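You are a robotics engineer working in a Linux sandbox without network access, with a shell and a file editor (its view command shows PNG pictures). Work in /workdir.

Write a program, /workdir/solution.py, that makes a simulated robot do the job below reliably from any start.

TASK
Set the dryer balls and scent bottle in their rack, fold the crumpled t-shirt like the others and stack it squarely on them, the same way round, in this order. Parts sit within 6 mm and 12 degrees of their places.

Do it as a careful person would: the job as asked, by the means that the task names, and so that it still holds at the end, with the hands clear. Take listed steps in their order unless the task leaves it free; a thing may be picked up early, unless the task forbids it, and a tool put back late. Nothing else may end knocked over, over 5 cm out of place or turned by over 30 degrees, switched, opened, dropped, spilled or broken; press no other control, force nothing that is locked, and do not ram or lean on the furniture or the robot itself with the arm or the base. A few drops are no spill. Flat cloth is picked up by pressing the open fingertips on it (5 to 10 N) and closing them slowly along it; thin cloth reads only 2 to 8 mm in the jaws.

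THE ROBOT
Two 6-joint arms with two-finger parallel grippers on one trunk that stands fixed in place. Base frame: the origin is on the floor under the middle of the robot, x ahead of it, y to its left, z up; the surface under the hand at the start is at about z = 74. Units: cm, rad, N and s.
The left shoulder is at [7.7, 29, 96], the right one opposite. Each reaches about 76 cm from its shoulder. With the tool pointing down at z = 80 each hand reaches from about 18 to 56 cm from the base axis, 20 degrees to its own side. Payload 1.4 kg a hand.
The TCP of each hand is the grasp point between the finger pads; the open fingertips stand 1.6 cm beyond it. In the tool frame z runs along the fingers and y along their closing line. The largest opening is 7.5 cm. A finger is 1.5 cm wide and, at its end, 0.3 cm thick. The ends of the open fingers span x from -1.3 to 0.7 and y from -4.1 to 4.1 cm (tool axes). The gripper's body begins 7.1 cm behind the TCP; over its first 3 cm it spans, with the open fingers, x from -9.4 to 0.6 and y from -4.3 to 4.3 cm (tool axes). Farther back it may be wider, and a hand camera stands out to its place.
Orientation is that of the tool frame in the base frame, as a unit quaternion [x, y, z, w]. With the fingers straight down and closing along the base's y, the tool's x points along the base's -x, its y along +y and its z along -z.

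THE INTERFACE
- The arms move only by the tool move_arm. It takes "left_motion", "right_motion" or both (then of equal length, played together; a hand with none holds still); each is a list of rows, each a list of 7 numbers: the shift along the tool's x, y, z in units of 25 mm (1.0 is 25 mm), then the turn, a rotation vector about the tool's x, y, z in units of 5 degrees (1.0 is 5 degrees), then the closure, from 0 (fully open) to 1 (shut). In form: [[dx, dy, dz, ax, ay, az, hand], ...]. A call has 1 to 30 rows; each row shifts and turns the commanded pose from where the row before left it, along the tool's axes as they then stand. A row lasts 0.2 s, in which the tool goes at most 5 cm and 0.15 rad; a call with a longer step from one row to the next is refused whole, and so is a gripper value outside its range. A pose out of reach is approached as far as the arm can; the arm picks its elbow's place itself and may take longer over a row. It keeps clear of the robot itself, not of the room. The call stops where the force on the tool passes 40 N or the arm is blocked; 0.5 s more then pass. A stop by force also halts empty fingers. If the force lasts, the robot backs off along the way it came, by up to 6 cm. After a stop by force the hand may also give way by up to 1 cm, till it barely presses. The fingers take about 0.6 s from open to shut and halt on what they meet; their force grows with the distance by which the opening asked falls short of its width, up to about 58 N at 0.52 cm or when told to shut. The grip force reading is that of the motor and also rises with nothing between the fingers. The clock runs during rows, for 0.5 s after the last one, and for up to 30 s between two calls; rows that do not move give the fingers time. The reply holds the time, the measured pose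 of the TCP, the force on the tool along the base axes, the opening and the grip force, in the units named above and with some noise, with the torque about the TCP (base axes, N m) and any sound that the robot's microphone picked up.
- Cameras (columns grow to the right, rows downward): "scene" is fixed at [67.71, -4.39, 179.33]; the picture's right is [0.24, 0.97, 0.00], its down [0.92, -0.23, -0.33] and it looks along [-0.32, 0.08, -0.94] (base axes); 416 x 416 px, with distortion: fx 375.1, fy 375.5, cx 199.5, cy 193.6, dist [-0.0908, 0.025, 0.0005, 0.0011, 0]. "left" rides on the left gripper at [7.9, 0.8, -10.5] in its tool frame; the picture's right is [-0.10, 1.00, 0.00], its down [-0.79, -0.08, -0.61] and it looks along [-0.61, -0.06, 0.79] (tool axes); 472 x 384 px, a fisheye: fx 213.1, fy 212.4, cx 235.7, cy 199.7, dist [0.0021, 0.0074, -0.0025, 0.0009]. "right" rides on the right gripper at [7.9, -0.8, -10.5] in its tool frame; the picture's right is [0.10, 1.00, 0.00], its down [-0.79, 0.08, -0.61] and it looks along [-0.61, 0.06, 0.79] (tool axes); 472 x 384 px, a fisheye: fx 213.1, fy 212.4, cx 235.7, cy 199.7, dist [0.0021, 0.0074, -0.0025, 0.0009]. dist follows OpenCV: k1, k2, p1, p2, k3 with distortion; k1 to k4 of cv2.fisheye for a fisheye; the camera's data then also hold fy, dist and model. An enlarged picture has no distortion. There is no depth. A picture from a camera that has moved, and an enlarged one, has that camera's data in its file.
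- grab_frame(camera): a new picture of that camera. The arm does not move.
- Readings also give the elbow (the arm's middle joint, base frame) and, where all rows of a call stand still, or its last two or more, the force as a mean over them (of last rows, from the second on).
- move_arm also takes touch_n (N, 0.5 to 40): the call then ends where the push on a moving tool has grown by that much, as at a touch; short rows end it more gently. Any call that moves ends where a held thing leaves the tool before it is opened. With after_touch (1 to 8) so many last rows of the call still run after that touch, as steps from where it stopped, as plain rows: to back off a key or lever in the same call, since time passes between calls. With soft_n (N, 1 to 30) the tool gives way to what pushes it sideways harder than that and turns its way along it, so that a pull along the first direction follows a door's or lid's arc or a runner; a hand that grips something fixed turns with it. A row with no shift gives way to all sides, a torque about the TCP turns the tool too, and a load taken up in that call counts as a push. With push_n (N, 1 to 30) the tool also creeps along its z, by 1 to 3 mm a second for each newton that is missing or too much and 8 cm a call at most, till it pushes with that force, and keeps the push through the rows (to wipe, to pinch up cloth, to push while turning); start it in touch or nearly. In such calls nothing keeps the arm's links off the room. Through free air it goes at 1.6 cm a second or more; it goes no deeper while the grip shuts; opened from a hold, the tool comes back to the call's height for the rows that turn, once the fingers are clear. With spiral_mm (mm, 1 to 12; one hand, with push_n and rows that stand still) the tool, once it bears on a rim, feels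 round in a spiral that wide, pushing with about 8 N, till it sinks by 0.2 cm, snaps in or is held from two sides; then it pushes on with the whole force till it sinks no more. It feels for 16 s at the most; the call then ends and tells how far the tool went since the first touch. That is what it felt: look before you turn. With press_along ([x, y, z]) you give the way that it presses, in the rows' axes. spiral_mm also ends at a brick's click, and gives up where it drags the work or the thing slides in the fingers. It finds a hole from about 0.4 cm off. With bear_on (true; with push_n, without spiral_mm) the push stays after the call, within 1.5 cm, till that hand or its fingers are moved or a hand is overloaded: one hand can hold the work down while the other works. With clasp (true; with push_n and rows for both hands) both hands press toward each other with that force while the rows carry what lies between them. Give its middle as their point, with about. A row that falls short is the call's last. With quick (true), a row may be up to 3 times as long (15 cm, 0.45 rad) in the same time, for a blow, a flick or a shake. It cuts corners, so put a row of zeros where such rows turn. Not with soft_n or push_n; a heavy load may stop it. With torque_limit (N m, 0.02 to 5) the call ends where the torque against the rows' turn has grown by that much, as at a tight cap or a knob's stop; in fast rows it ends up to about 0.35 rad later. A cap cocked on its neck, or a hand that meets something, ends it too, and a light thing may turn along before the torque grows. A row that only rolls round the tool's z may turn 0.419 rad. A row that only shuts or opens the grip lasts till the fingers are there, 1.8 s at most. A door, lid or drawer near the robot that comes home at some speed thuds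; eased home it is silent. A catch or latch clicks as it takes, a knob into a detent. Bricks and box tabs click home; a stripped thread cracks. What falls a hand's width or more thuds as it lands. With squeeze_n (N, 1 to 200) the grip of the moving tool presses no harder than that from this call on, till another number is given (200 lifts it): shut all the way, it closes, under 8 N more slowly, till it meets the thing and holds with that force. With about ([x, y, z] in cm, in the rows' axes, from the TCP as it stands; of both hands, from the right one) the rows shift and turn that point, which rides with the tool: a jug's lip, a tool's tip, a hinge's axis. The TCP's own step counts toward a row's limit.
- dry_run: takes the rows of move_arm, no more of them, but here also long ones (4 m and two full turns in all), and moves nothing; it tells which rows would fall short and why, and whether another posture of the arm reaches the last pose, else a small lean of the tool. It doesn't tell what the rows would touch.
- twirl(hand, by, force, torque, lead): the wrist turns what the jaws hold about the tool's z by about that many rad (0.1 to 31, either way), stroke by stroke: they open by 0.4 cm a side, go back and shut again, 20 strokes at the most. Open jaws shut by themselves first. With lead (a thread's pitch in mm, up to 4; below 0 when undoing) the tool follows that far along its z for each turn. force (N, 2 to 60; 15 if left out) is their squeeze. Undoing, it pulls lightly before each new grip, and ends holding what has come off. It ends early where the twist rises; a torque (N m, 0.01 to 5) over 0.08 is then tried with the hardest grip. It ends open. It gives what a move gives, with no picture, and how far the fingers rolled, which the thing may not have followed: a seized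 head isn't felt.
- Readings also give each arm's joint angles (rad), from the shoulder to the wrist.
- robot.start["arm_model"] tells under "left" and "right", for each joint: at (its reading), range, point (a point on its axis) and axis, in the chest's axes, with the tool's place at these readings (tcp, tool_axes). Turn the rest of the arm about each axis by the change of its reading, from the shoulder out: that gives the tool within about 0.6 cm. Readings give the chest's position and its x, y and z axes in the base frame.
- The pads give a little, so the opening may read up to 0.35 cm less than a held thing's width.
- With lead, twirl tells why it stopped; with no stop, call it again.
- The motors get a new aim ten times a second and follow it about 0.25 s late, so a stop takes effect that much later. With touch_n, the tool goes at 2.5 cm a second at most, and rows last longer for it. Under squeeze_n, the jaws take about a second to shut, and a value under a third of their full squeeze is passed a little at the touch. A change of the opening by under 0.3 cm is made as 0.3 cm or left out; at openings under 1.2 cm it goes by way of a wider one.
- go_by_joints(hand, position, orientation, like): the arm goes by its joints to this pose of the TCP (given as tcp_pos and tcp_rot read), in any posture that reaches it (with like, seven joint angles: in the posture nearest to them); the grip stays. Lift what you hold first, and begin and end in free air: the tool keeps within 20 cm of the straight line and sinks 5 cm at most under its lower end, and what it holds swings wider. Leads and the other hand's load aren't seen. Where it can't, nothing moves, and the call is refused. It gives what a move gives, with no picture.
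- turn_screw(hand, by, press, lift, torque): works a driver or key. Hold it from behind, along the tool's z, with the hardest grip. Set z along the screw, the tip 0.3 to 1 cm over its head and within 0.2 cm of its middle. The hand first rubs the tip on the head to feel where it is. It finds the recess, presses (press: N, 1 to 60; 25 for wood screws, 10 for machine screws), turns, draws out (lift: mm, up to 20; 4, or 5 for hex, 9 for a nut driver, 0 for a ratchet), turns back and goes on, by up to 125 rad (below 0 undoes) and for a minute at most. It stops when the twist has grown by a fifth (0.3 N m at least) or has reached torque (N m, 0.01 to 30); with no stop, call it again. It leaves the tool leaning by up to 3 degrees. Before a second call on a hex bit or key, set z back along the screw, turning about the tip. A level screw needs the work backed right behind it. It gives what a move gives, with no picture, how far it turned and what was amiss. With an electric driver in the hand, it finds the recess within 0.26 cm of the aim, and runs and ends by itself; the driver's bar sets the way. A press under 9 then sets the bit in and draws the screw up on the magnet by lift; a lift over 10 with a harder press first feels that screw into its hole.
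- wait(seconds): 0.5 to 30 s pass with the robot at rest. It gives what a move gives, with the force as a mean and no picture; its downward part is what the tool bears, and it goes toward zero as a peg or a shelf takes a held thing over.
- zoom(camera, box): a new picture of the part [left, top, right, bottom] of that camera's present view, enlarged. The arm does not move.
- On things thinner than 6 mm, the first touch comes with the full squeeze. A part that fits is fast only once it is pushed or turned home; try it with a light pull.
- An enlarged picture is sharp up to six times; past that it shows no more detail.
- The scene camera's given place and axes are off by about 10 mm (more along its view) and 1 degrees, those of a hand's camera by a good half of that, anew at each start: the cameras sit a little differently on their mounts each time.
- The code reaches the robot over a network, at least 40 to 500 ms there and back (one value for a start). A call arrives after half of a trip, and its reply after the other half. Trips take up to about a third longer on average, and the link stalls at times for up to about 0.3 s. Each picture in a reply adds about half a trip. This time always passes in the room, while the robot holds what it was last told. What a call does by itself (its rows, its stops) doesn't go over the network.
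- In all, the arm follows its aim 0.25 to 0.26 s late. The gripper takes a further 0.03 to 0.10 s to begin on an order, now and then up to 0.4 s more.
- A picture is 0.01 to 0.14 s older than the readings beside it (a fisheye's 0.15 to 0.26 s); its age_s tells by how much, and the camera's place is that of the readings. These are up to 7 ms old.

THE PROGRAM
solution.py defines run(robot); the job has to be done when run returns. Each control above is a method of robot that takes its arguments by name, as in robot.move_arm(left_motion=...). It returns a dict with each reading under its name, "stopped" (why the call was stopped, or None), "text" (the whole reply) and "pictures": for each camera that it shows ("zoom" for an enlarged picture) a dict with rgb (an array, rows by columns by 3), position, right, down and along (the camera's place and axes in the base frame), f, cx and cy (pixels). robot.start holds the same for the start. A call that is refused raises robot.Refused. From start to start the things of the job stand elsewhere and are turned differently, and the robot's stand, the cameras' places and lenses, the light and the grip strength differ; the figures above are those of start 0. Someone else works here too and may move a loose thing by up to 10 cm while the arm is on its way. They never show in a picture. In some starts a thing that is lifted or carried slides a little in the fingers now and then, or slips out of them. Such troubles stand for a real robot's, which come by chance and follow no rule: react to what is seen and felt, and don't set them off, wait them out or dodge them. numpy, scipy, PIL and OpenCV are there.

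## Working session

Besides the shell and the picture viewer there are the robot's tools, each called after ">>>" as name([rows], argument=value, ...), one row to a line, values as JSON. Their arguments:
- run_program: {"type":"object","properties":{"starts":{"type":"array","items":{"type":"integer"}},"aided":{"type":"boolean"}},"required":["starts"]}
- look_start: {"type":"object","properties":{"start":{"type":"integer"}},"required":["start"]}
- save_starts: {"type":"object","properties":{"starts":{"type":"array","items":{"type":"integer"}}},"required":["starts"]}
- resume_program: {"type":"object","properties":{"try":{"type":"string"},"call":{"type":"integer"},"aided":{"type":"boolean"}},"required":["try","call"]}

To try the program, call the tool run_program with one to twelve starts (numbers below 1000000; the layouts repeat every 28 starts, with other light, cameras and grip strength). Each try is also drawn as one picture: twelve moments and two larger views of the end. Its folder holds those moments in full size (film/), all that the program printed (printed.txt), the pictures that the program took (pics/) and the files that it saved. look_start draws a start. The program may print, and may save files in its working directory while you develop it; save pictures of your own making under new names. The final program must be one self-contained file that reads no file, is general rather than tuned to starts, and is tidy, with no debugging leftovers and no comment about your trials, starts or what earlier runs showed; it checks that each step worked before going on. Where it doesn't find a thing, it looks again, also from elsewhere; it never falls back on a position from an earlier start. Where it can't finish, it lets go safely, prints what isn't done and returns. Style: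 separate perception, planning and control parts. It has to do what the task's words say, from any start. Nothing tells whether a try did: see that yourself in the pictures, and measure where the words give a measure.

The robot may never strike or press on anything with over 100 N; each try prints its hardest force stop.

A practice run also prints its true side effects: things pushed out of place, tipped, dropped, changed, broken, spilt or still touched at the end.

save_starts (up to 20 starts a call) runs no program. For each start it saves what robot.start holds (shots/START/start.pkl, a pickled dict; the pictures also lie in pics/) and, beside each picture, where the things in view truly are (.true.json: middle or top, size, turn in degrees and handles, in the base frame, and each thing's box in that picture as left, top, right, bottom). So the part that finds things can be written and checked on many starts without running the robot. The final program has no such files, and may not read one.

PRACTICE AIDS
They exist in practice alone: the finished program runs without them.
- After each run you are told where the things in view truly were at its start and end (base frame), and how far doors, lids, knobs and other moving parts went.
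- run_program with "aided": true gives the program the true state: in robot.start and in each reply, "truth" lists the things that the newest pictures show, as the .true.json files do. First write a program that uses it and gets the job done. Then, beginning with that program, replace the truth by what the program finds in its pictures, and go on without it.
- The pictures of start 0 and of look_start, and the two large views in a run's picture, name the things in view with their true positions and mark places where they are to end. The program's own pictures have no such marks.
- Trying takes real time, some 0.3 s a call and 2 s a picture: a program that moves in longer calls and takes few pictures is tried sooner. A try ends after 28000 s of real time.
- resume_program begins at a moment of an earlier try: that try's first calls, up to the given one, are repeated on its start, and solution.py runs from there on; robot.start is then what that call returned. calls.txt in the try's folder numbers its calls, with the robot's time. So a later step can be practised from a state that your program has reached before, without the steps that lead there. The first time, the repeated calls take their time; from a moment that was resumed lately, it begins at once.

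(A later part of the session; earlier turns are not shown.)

```bash
cd /workdir; ls; ls src dev; wc -l src/*.py dev/*.py; cat dev/build.sh; cat src/a_head.py
```

```text
__pycache__
dev
pics
runs
shots
solution.py
src
start0
view
dev:
build.sh
cam.py
d1.py
kin.py
last.sh
lay.py
lib.py
mk.sh
mock.py
show.py
t1.py
t_tip.py
v.py
x1.py
x_arc.py
x_balls.py
x_base.py
x_half2.py
x_half3.py
x_lay2.py
x_side.py
x_strip.py

src:
a_head.py
b_see.py
  188 src/a_head.py
  301 src/b_see.py
   38 dev/cam.py
   10 dev/d1.py
   24 dev/kin.py
   21 dev/lay.py
   12 dev/lib.py
   24 dev/mock.py
   23 dev/show.py
   12 dev/t1.py
   39 dev/t_tip.py
   12 dev/v.py
   35 dev/x1.py
   12 dev/x_arc.py
   33 dev/x_balls.py
  150 dev/x_base.py
   21 dev/x_half2.py
   23 dev/x_half3.py
   20 dev/x_lay2.py
   11 dev/x_side.py
   24 dev/x_strip.py
 1033 total
#!/bin/bash
# build.sh [extra dev files]: concatenates the source parts into solution.py
cd /workdir; cat src/*.py $(for f in "$@"; do echo dev/$f; done) > solution.py; python3 -m py_compile solution.py; date
"""Rack the dryer balls and the scent bottle, fold the t-shirt and stack it on the pile.

The file has five parts: geometry, perception, planning, control and the job itself.
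Lengths are in cm and angles in degrees, in the robot's base frame, unless a name says otherwise.
"""
import itertools
import math
from collections import namedtuple

import cv2
import numpy as np
from scipy import ndimage
from scipy.optimize import least_squares
from scipy.spatial.transform import Rotation

SIDE = {"left": 1.0, "right": -1.0}
OTHER = {"left": "right", "right": "left"}
TABLE_Z = 74.0

BALL_RADIUS = 2.6
BALL_Z = TABLE_Z + BALL_RADIUS
SEATED_BALL_Z = TABLE_Z + 3.5
BOTTLE_RADIUS, BOTTLE_HEIGHT, CAP_RADIUS = 1.2, 6.4, 0.9

RACK_SIZE = (13.2, 24.4)
RACK_Z = TABLE_Z + 1.8
SEATS = np.array([(u, v) for v in (-8.8, -2.1, 4.6) for u in (-3.4, 3.4)])
SEAT_RADIUS = 2.0
SOCKET = np.array([0.0, 10.2])
SOCKET_RADIUS, SOCKET_DEPTH = 1.35, 1.3

PILE_SIZE = (22.9, 18.9)
PILE_Z = TABLE_Z + 4.2


class Trouble(Exception):
    """A step did not work out."""


# ----------------------------------------------------------------------------------------------
# Geometry
# ----------------------------------------------------------------------------------------------

def unit(angle):
    return np.array([math.cos(math.radians(angle)), math.sin(math.radians(angle))])


def angle_of(vector):
    return math.degrees(math.atan2(vector[1], vector[0]))


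def wrap(angle, period=360.0):
    return (angle + period / 2) % period - period / 2


def length(vector):
    return np.linalg.norm(vector, axis=-1)


def at(xy, z):
    """Points of the plane, raised to the height z."""
    xy = np.asarray(xy, float)[..., :2]
    return np.concatenate([xy, np.broadcast_to(z, xy.shape[:-1])[..., None]], axis=-1)


class Frame:
    """A place and a heading on the table."""

    def __init__(self, origin, heading):
        self.origin, self.heading = np.array(origin[:2], float), float(heading)
        self.axes = np.array([unit(heading), unit(heading + 90)])

    def world(self, local):
        return self.origin + np.asarray(local, float) @ self.axes

    def local(self, world):
        return (np.asarray(world, float)[..., :2] - self.origin) @ self.axes.T

    def distance(self, world, size):
        """Signed distance of points from the rectangle of this size round the origin."""
        beyond = np.abs(self.local(world)) - np.array(size) / 2
        return length(np.maximum(beyond, 0)) + np.minimum(beyond.max(axis=-1), 0)


def turn_about(vector):
    """The rotation matrix of a rotation vector in rad."""
    return cv2.Rodrigues(np.asarray(vector, float))[0]


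def attitude(yaw, lean=(0.0, 0.0)):
    """A hand pointing down, closing along yaw + 90, its fingers leaning toward the vector lean."""
    c, s = unit(yaw)
    upright = np.array([[-c, -s, 0.0], [-s, c, 0.0], [0.0, 0.0, -1.0]])
    return turn_about(np.radians([lean[1], -lean[0], 0.0])) @ upright


def yaw_and_lean(rot):
    """The inverse of attitude."""
    fingers = rot[:, 2]
    lean = unit(angle_of(fingers)) * math.degrees(math.acos(min(1.0, max(-1.0, -fingers[2]))))
    upright = turn_about(np.radians([-lean[1], lean[0], 0.0])) @ rot
    return angle_of(-upright[:, 0]), lean


Pose = namedtuple("Pose", "pos rot")

JOINT_LOW = (-2.583, -1.536, 0.5, -1.536, 0.035, -2.059)
JOINT_HIGH = (3.019, 2.059, 3.054, 1.536, 3.107, 2.059)
UPPER_ARM, FOREARM, WRIST_LINK, ELBOW_BEND = 26.4, 25.225, 7.4, 0.2402
WRIST = np.array([-4.4, 0.0, -16.63])
FINGERTIP = np.array([-0.3, 0.0, 1.6])
WRIST_LEAST_X = 25.0


def arm_base(hand):
    return np.array([6.0, 30.0 * SIDE[hand]])


def bearing(hand, point):
    return angle_of(np.asarray(point)[:2] - arm_base(hand))


def stretch(hand, point):
    """How far a point lies from the arm's upright axis."""
    return length(np.asarray(point)[..., :2] - arm_base(hand))


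def joints(hand, pose):
    """The joint angles (rad) that give this pose, or None if it is too far."""
    side = SIDE[hand]
    wx, wy, wz = (pose.pos + pose.rot @ WRIST - (6.0, 30.0 * side, 96.0)).tolist()
    swing = math.atan2(wy, wx)
    c, s = math.cos(swing), math.sin(swing)
    (xx, yx, zx), (xy, yy, zy), (_, _, zz) = pose.rot.tolist()
    pitch = math.atan2(zx * c + zy * s, zz) % (2 * math.pi)
    out = math.hypot(wx, wy) - 2.0 - WRIST_LINK * math.sin(pitch)
    up = wz - WRIST_LINK * math.cos(pitch)
    cosine = (out ** 2 + up ** 2 - UPPER_ARM ** 2 - FOREARM ** 2) / (2 * UPPER_ARM * FOREARM)
    if abs(cosine) >= 1:
        return None
    bend = math.acos(cosine)
    shoulder = math.atan2(out, up) - math.atan2(FOREARM * math.sin(bend), UPPER_ARM + FOREARM * cosine)
    elbow = bend + ELBOW_BEND
    sway = math.asin(max(-1.0, min(1.0, zy * c - zx * s)))
    roll = math.atan2(xy * c - xx * s, yy * c - yx * s)
    return -side * swing, shoulder, elbow, pitch - shoulder - elbow, math.pi / 2 + side * sway, -side * roll


def reachable(hand, pose, margin=0.06):
    """Whether the arm can take this pose, clear of its joints' ends and of the trunk."""
    angles = joints(hand, pose)
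    if angles is None or not all(lo + margin < q < hi - margin for lo, q, hi in zip(JOINT_LOW, angles, JOINT_HIGH)):
        return False
    wrist = pose.pos + pose.rot @ WRIST
    return wrist[0] + max(0.0, abs(wrist[1]) - 45.0) > WRIST_LEAST_X + 20 * (margin - 0.06)


HAND_BALLS = np.array([  # x, y, z in the tool frame and radius of the balls that stand in for a hand
    (-1.5, 0.0, -3.5, 2.0), (-1.5, -3.0, -8.5, 2.2), (-1.5, 3.0, -8.5, 2.2), (-7.2, -2.2, -8.8, 2.2),
    (-7.2, 2.2, -8.8, 2.2), (-4.4, 0.0, -11.0, 4.6), (-4.4, 0.0, -16.6, 5.0), (8.2, 0.0, -10.8, 2.0),
    (3.5, 0.0, -13.5, 1.2)])


def hand_balls(pose):
    return pose.pos + HAND_BALLS[:, :3] @ pose.rot.T, HAND_BALLS[:, 3]


def arm_balls(hand, pose):
    """Centres and radii of balls that cover the hand and the forearm."""
    centres, radii = hand_balls(pose)
    angles = joints(hand, pose)
    if angles is None:
        return centres, radii
    swing, shoulder, elbow, wrist = angles[:4]
    out = at(unit(math.degrees(-SIDE[hand] * swing)), 0.0)
    up = np.array([0.0, 0.0, 1.0])
    joint = at(arm_base(hand), 96.0) + 2.0 * out + UPPER_ARM * (math.sin(shoulder) * out + math.cos(shoulder) * up)
    pitch = shoulder + elbow + wrist
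    end = pose.pos + pose.rot @ WRIST - WRIST_LINK * (math.sin(pitch) * out + math.cos(pitch) * up)
    return np.vstack([centres, np.linspace(joint, end, 5)]), np.append(radii, [4.5] * 5)


def arm_gap(left, right):
    """The free space between the two arms at these poses."""
    (a, ra), (b, rb) = arm_balls("left", left), arm_balls("right", right)
    return (length(a[:, None] - b) - ra[:, None] - rb).min()
```

```bash
cd /workdir; cat src/b_see.py; cat dev/lib.py dev/cam.py dev/d1.py
```

```text
# ----------------------------------------------------------------------------------------------
# Perception
# ----------------------------------------------------------------------------------------------

FINGER_APEX = np.array([0.6, 3.94, 1.6])
LEVEL_AXES = np.array([(0.0, 1.0, 0.0), (-0.835, 0.0, -0.55), (-0.55, 0.0, 0.835)])
LEVEL_F = 400.0


def ramp(values, zero, one):
    return np.clip((values - zero) / (one - zero), 0.0, 1.0)


def tones(rgb):
    """Log brightness, warmth (red over blue) and greenness (green over red)."""
    logs = np.log(rgb.astype(np.float32) + 4)
    return np.stack([logs.mean(axis=-1), logs[..., 0] - logs[..., 2], logs[..., 1] - logs[..., 0]], axis=-1)


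class View:
    """A picture with its camera. Tones are counted from those of the bare table."""

    def __init__(self, picture, wood=(0.0, 0.0, 0.0)):
        self.tone = tones(np.asarray(picture["rgb"])) - np.float32(wood)
        self.lit = np.asarray(picture["rgb"]).max(axis=-1) > 6
        self.position = np.array(picture["position"], float)
        self.axes = np.array([picture["right"], picture["down"], picture["along"]], float)
        self.focal = np.array([picture["f"], picture.get("fy", picture["f"])], float)
        self.centre = np.array([picture["cx"], picture["cy"]], float)
        self.dist, self.fisheye = picture.get("dist"), picture.get("model") == "fisheye"
        self.tool, self.opening, self.screens = None, 0.0, []

    def pixels(self, points):
        x, y, z = np.moveaxis((np.asarray(points, float) - self.position) @ self.axes.T, -1, 0)
        k = self.dist
        if self.fisheye:
            r = np.maximum(np.hypot(x, y), 1e-9)
            t = np.arctan2(r, z)
            scale = t * np.polyval([k[3], k[2], k[1], k[0], 1.0], t * t) / r
            x, y = x * scale, y * scale
        else:
            x, y = x / np.maximum(z, 1e-3), y / np.maximum(z, 1e-3)
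            if k is not None:
                r2 = x * x + y * y
                gain = np.polyval([k[4], k[1], k[0], 1.0], r2)
                x, y = (x * gain + 2 * k[2] * x * y + k[3] * (r2 + 2 * x * x),
                        y * gain + k[2] * (r2 + 2 * y * y) + 2 * k[3] * x * y)
        return np.stack([x, y], axis=-1) * self.focal + self.centre

    def sample(self, points):
        """The tones at a 2-D array of points, and whether each point is in plain view."""
        uv = self.pixels(points).astype(np.float32)
        tone = cv2.remap(self.tone, uv, None, cv2.INTER_LINEAR, borderMode=cv2.BORDER_REPLICATE)
        seen = cv2.remap(self.lit.astype(np.float32), uv, None, cv2.INTER_LINEAR) > 0.99
        rays = points - self.position
        reach = length(rays)
        if self.fisheye:
            seen &= rays @ self.axes[2] > 0.48 * reach
        if self.tool is not None:
            seen &= ~self._behind_own_hand(rays)
        for centre, radius in self.screens:
            along = rays @ (centre - self.position) / reach
            seen &= (length(centre - self.position) ** 2 - along ** 2 > radius ** 2) | (along < 0) | (along > reach)
        return tone, seen

    def _behind_own_hand(self, rays):
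        def levelled(tool_rays):
            x, y, z = np.moveaxis(tool_rays @ LEVEL_AXES.T, -1, 0)
            return LEVEL_F * x / np.maximum(z, 1e-3), LEVEL_F * y / np.maximum(z, 1e-3)

        u, v = levelled(rays @ self.tool.rot)
        camera = (self.position - self.tool.pos) @ self.tool.rot
        hidden = np.zeros(u.shape, bool)
        for side in (-1, 1):
            apex = np.array([FINGER_APEX[0], side * (FINGER_APEX[1] - 3.75 + self.opening / 2), FINGER_APEX[2]])
            apex_u, apex_v = levelled(apex - camera)
            out, down = side * (u - apex_u), v - apex_v
            hidden |= (down > 170) | ((down > -8) & (out > -13) & (out < 12 + np.maximum(0.7 * down, 1.3 * down - 35)))
        return hidden

    def onto(self, ray, z):
        return self.position + ray * (z - self.position[2]) / ray[2]


class Plan:
    """The view from straight above of a level plane; the arrays are indexed by x, then y."""

    def __init__(self, view, centre, half, z, step):
        count = np.ceil(np.broadcast_to(half, 2) / step).astype(int)
        self.step, self.origin = step, np.asarray(centre, float)[:2] - count * step
        self.xy = self.place(np.moveaxis(np.indices(2 * count + 1), 0, -1))
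        tone, self.seen = view.sample(at(self.xy, z))
        self.light, self.warm, self.green = np.moveaxis(tone, -1, 0)

    def place(self, index):
        return self.origin + np.asarray(index) * self.step

    def read(self, values, xy):
        """Values of an array of this plan at any places."""
        index = np.moveaxis((np.asarray(xy) - self.origin) / self.step, -1, 0)
        flat = ndimage.map_coordinates(np.float32(values), index.reshape(2, -1), order=1)
        return flat.reshape(index.shape[1:])

    def ring_mean(self, values, inner, outer, known=None):
        """The mean of the known values in a ring round each cell, and the known share of that ring."""
        reach = int(outer / self.step) + 1
        radius = self.step * np.hypot(*np.mgrid[-reach:reach + 1, -reach:reach + 1])
        kernel = ramp(radius, outer + self.step / 2, outer - self.step / 2)
        if inner > 0:
            kernel *= ramp(radius, inner - self.step / 2, inner + self.step / 2)
        kernel = np.float32(kernel / kernel.sum())
        known = np.float32(self.seen if known is None else known)
        share = cv2.filter2D(known, -1, kernel, borderType=cv2.BORDER_CONSTANT)
        total = cv2.filter2D(np.float32(values) * known, -1, kernel, borderType=cv2.BORDER_CONSTANT)
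        return total / np.maximum(share, 1e-3), share

    def peaks(self, values, least, apart):
        """The places of the local maxima, the highest first."""
        found, values = [], values.copy()
        while values.max() > least:
            index = np.unravel_index(values.argmax(), values.shape)
            found.append(self.place(index))
            values[length(self.xy - found[-1]) < apart] = least
        return found

    def teal(self):
        return ramp(self.green, 0.24, 0.48)

    def yellow(self):
        return ramp(self.warm, 0.3, 0.6) * ramp(self.light, -0.3, 0.0) * ramp(self.green, -0.1, 0.0)

    def neutral(self):
        return ramp(self.warm, -0.08, -0.24) * ramp(self.green, 0.42, 0.28)

    def white(self):
        return self.neutral() * ramp(self.light, -0.45, -0.05)

    def wooden(self):
        return ramp(np.abs(self.warm), 0.3, 0.15) * ramp(np.abs(self.green), 0.2, 0.1) * ramp(self.light, -0.6, -0.35)


def wood_tone(view):
    """The tones of the bare table, which fills most of the stretch ahead of the robot."""
    plan = Plan(view, (50.0, np.clip(view.position[1], -20, 15)), (17.0, 28.0), TABLE_Z, 1.0)
    tone = np.stack([plan.light, plan.warm, plan.green], axis=-1)[plan.seen & (plan.green < 0.15)]
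    return np.median(tone[tone[:, 1] > np.percentile(tone[:, 1], 25)], axis=0)


def mount_error(view, tool):
    """How far a hand's camera sits from its given place (tool axes), told by the open fingertips."""
    across, down = np.meshgrid(np.arange(-200, 200) / LEVEL_F, np.arange(-100, 220) / LEVEL_F)
    rays = np.stack([across, down, np.ones_like(down)], axis=-1) @ LEVEL_AXES
    tone = cv2.GaussianBlur(view.sample(view.position + rays @ tool.rot.T)[0], (0, 0), 1)
    band = tone[200:260].reshape(-1, 3)
    tone -= np.median(band[band[:, 0] < np.percentile(band[:, 0], 25)], axis=0)
    background = np.maximum(ramp(tone[..., 0], 0.35, 0.75), ramp(length(tone[..., 1:]), 0.09, 0.32))
    wedge = np.zeros((141, 141), np.uint8)
    cv2.fillPoly(wedge, [np.array([(-2, 0), (-5, 18), (-4, 60), (-1, 90), (60, 82), (33, 52), (3, 0)]) + 70], 1)
    inside = np.float32(wedge - cv2.erode(wedge, np.ones((9, 9), np.uint8)))
    outside = np.float32(cv2.dilate(wedge, np.ones((9, 9), np.uint8)) - wedge)
    inside[112:], outside[112:] = 0, 0
    kernel = outside / outside.sum() - inside / inside.sum()
    first = cv2.filter2D(np.float32(background), -1, kernel[:, ::-1].copy())[30:170, :160]
    second = cv2.filter2D(np.float32(background), -1, kernel)[30:170, 240:]
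    rows = np.arange(140)
    score = first.max(axis=1)[:, None] + second.max(axis=1) - 0.002 * (rows[:, None] - rows) ** 2
    i, j = np.unravel_index(score.argmax(), score.shape)
    a, b = rays[30 + i, first[i].argmax()], rays[30 + j, 240 + second[j].argmax()]
    camera = FINGER_APEX * (1, 0, 1) - (a + b) * FINGER_APEX[1] / (b[1] - a[1])
    return camera - (view.position - tool.pos) @ tool.rot


Table = namedtuple("Table", "near far right left")


def find_table(view):
    """The table's edges; one that is out of view is put where the view ends."""
    plan = Plan(view, (52.0, -12.0), (45.0, 80.0), TABLE_Z, 0.25)
    top = np.maximum(plan.wooden(), np.maximum(plan.teal() * (plan.xy[..., 1] < 20), plan.yellow()))

    def span(profile, places):
        gain = np.concatenate([[0.0], np.cumsum(profile - 0.5)])
        end = np.argmax(gain - np.minimum.accumulate(gain))
        return places[np.argmin(gain[:end + 1])], places[end - 1]

    def share(axis, wanted):
        known = plan.seen & wanted
        return (top * known).sum(axis=axis) / np.maximum(known.sum(axis=axis), 1)

    near, far = span(share(1, np.abs(plan.xy[..., 1] + 5) < 28), plan.xy[:, 0, 0])
    right, left = span(share(0, np.abs(plan.xy[..., 0] - (near + far) / 2) < 26), plan.xy[0, :, 1])
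    return Table(near, far, right, left)


def on_table(table, xy, margin=0.0):
    x, y = np.moveaxis(np.asarray(xy)[..., :2], -1, 0)
    return (x > table.near + margin) & (x < table.far - margin) & (y < table.left - margin)


def outline_ball(view, guess):
    """Fits a ball's outline near a guess. Gives the ray to its middle, its distance and the share of good outline."""
    distance = length(guess - view.position)
    ray = (guess - view.position) / distance
    across = np.cross(ray, view.axes[1])
    across /= length(across)
    axes = np.array([across, np.cross(ray, across)])
    expected = math.tan(math.asin(min(0.9, BALL_RADIUS / distance)))
    spokes = np.array([unit(a) for a in range(0, 360, 8)])
    radii = expected * np.linspace(0.5, 1.5, 51)
    tone, seen = view.sample(view.position + distance * (ray + radii[:, None, None] * (spokes @ axes)))
    tone = ndimage.gaussian_filter1d(tone, 1.3, axis=0, order=1)
    edge = np.maximum(tone[..., 1], 0) + np.maximum(-0.5 * tone[..., 0], 0) + np.maximum(tone[..., 2], 0)
    edge *= ndimage.minimum_filter1d(seen, 5, axis=0)
    usable = edge.max(axis=0) > 0.012
    if usable.sum() < 12:
        return ray, distance, 0.0
    rim = (radii[edge.argmax(axis=0), None] * spokes)[usable] / expected
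    fit = least_squares(lambda c: np.append(length(rim - c[:2]) - c[2], 0.3 * (c[2] - 1)), (0.0, 0.0, 1.0),
                        loss="cauchy", f_scale=0.03)
    ray = ray + expected * fit.x[:2] @ axes
    good = (np.abs(fit.fun[:-1]) < 0.07).sum() / len(spokes) * (abs(fit.x[2] - 1) < 0.22)
    return ray / length(ray), BALL_RADIUS / math.sin(math.atan(expected * fit.x[2])), good


def find_balls(view, table, centre, half):
    """The places of the balls within a window."""
    plan = Plan(view, centre, np.add(half, 4.5), BALL_Z, 0.3)
    white = plan.white()
    core, share = plan.ring_mean(white, 0.0, 2.0)
    score = (core - 0.8 * plan.ring_mean(white, 3.4, 4.2)[0]) * (share > 0.6) * on_table(table, plan.xy, -2.0)
    balls = []
    for xy in plan.peaks(score * (np.abs(plan.xy - centre[:2]) < half).all(axis=-1), 0.3, 4.0):
        ray, _, good = outline_ball(view, at(xy, BALL_Z))
        place = view.onto(ray, BALL_Z)[:2]
        if good > 0.5 and all(length(place - other) > 3.5 for other in balls):
            balls.append(place)
    return balls


def hole_map(plan, radius):
    """How much each cell looks like the middle of a hole of this radius, from 0 to 1."""
    known = plan.seen & ~ndimage.binary_dilation(np.maximum(plan.white(), plan.teal()) > 0.3, iterations=2)
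    inside, share = plan.ring_mean(plan.light, radius - 0.45, radius, known)
    outside, other = plan.ring_mean(plan.light, radius, radius + 0.45, known)
    return np.tanh(np.maximum(outside - inside, 0) / 0.25) * ramp(np.minimum(share, other), 0.2, 0.7)


def find_rack(view, centre, half, headings, focus=None, step=0.2):
    """The rack's frame, matched by its holes and seated balls, and the match from 0 to 1.

    With focus, a place on the rack, the holes near it count the most."""
    plan = Plan(view, centre, np.add(half, 13.0), RACK_Z, step)
    raised = Plan(view, centre, np.add(half, 13.0), SEATED_BALL_Z, step)
    white = raised.white()
    filled = np.maximum(raised.ring_mean(white, 0.0, 2.5)[0] - raised.ring_mean(white, 2.9, 3.6)[0], 0)
    seat = np.maximum(hole_map(plan, SEAT_RADIUS), 0.5 * filled)
    maps, spots = [seat] * len(SEATS) + [hole_map(plan, SOCKET_RADIUS)], np.vstack([SEATS, SOCKET])
    blurred = [cv2.GaussianBlur(np.float32(values), (0, 0), 0.3 / step) for values in maps]
    rim = int(13.0 / step)
    size, best = np.array(seat.shape) - 2 * rim, (-1.0, None)
    for heading in headings:
        shifts = rim + np.round(Frame((0, 0), heading).world(spots) / step).astype(int)
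        total = sum(values[i:i + size[0], j:j + size[1]] for values, (i, j) in zip(blurred, shifts))
        if total.max() > best[0]:
            best = total.max(), Frame(plan.place(np.add(np.unravel_index(total.argmax(), total.shape), rim)), heading)
    frame = best[1]
    weights = np.ones(len(spots)) if focus is None else 1 / (1 + (length(spots - focus) / 3.5) ** 2)
    nudges = np.moveaxis(np.mgrid[-1:1.01:0.05, -1:1.01:0.05], 0, -1)
    best = (-1.0, None)
    for heading in frame.heading + np.arange(-2.0, 2.1, 0.5):
        places = Frame(frame.origin, heading).world(spots)
        total = sum(w * plan.read(values, place + nudges) for w, values, place in zip(weights, maps, places))
        if total.max() > best[0]:
            best = total.max(), Frame(frame.origin + nudges.reshape(-1, 2)[total.argmax()], heading)
    frame = best[1]
    return frame, float(np.mean([plan.read(values, place) for values, place in zip(blurred, frame.world(spots))]))


def filled_seats(view, rack):
    """For each seat: whether a ball sits in it."""
    plan = Plan(view, rack.origin, 16.0, SEATED_BALL_Z, 0.3)
    return plan.read(plan.ring_mean(plan.white(), 0.0, 1.6)[0], rack.world(SEATS)) > 0.6


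def bottle_map(view, centre, half, floor, step):
    """A plan, and how much each of its cells looks like the place of an upright bottle standing at floor."""
    top = Plan(view, centre, half, floor + BOTTLE_HEIGHT, step)
    grey = top.neutral() * ramp(top.light, 0.25, -0.05)
    cap, share = top.ring_mean(grey, 0.0, CAP_RADIUS)
    cap -= top.ring_mean(grey, CAP_RADIUS + 0.1, CAP_RADIUS + 1.0)[0]
    body = 0.0
    for height in (0.6, 4.0):
        plan = Plan(view, centre, half, floor + height, step)
        around = cv2.medianBlur(np.uint8(np.clip(plan.light * 60 + 150, 0, 255)), int(4.5 / step) * 2 + 1)
        odd = np.maximum.reduce([ramp((around - 150.0) / 60 - plan.light, 0.08, 0.3), plan.neutral(),
                                 ramp(plan.green, -0.05, -0.14)]) * (1 - plan.teal())
        body += plan.ring_mean(odd, 0.0, BOTTLE_RADIUS)[0]
        body -= plan.ring_mean(odd, BOTTLE_RADIUS + 0.1, BOTTLE_RADIUS + 1.0)[0]
    return top, np.sqrt(np.maximum(cap, 0) * np.maximum(body / 2, 0)) * (share > 0.7)


import glob,numpy as np
np.set_printoptions(precision=2,suppress=True,linewidth=220)
for _f in sorted(glob.glob('/workdir/src/*.py')): exec(compile(open(_f).read(),_f,'exec'))
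import cam,pickle,json,time
def show(plan,*marks,vals=None,s=1):
    L=np.stack([plan.light+plan.warm/3-plan.green/3,plan.light+plan.warm/3+plan.green*2/3,plan.light-plan.warm*2/3-plan.green/3],-1)+np.array([4.95,4.77,4.5])
    im=np.clip(np.exp(L),0,255).astype(np.uint8) if vals is None else np.repeat(np.uint8(np.clip(vals,0,1)*255)[...,None],3,-1)
    im[~plan.seen]//=3; im=cv2.resize(im,None,fx=s,fy=s)
    for k,m in enumerate(marks):
        for q in np.reshape(m,(-1,2)):
            i,j=((q-plan.origin)/plan.step+.5)*s; cv2.circle(im,(int(j),int(i)),2,[(255,0,0),(0,0,255),(255,255,0),(255,0,255)][k%4],-1)
    return im[::-1,::-1].copy()
import numpy as np, cv2, pickle, json
def project(p, P):
    P=np.asarray(P,float); d=P-np.asarray(p['position'])
    x=d@np.asarray(p['right']); y=d@np.asarray(p['down']); z=d@np.asarray(p['along'])
    m=p.get('model'); k=p.get('dist')
    if m=='fisheye':
        r=np.hypot(x,y); t=np.arctan2(r,z); t2=t*t
        td=t*(1+t2*(k[0]+t2*(k[1]+t2*(k[2]+t2*k[3])))); s=td/np.maximum(r,1e-9)
        a,b=x*s,y*s
    else:
        z=np.maximum(z,1e-3)
        a,b=x/z,y/z
        if k is not None:
            r2=a*a+b*b; g=1+r2*(k[0]+r2*(k[1]+r2*k[4]))
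            a,b=a*g+2*k[2]*a*b+k[3]*(r2+2*a*a), b*g+k[2]*(r2+2*b*b)+2*k[3]*a*b
    return np.stack([p['f']*a+p['cx'], p.get('fy',p['f'])*b+p['cy']],-1)
def top(p, z=74., xr=(15,95), yr=(-85,65), s=4):
    # image: up = +x, left = +y
    xs=xr[1]-(np.arange(int((xr[1]-xr[0])*s))+.5)/s
    ys=yr[1]-(np.arange(int((yr[1]-yr[0])*s))+.5)/s
    X,Y=np.meshgrid(xs,ys,indexing='ij')
    uv=project(p,np.stack([X,Y,np.full_like(X,z)],-1)).astype(np.float32)
    return cv2.remap(p['rgb'],uv[...,0],uv[...,1],cv2.INTER_CUBIC)
def load(i): return pickle.load(open(f'/workdir/shots/{i}/start.pkl','rb'))
def truth(i):
    out={}
    for c in ('scene','left','right'):
        for t in json.load(open(f'/workdir/shots/{i}/pics/000_{c}.true.json'))['things']:
            out[(t['name'],tuple(t['centre']))]=t
    return list(out.values())
def loadpic(path):
    p=json.load(open(path.replace('.png','.json'))); p['rgb']=cv2.imread(path)[...,::-1].copy(); return p
def grid(ims,n):
    h=max(i.shape[0] for i in ims); w=max(i.shape[1] for i in ims)
    ims=[np.pad(i,((0,h-i.shape[0]),(0,w-i.shape[1]),(0,0))) for i in ims]
    while len(ims)%n: ims.append(np.zeros_like(ims[0]))
    return np.vstack([np.hstack(ims[k:k+n]) for k in range(0,len(ims),n)])
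def save(name,im): cv2.imwrite('/workdir/view/'+name+'.png',np.ascontiguousarray(im[...,::-1]))
from cam import *
import sys
S=[1,5,11,14,15,18,20,27]
D={i:pickle.load(open(f'/workdir/runs/035_start{i}/data.pkl','rb')) for i in S}
if __name__=='__main__':
    ims=[]
    for i in (1,11,14,18):
        for t in ('ball_hover1','rack_hover1','bottle_hover','pile'):
            im=D[i][t]['pic']['rgb']; im=cv2.resize(im,(400,325),interpolation=cv2.INTER_AREA); ims.append(im)
    save('a',grid(ims,4))
```

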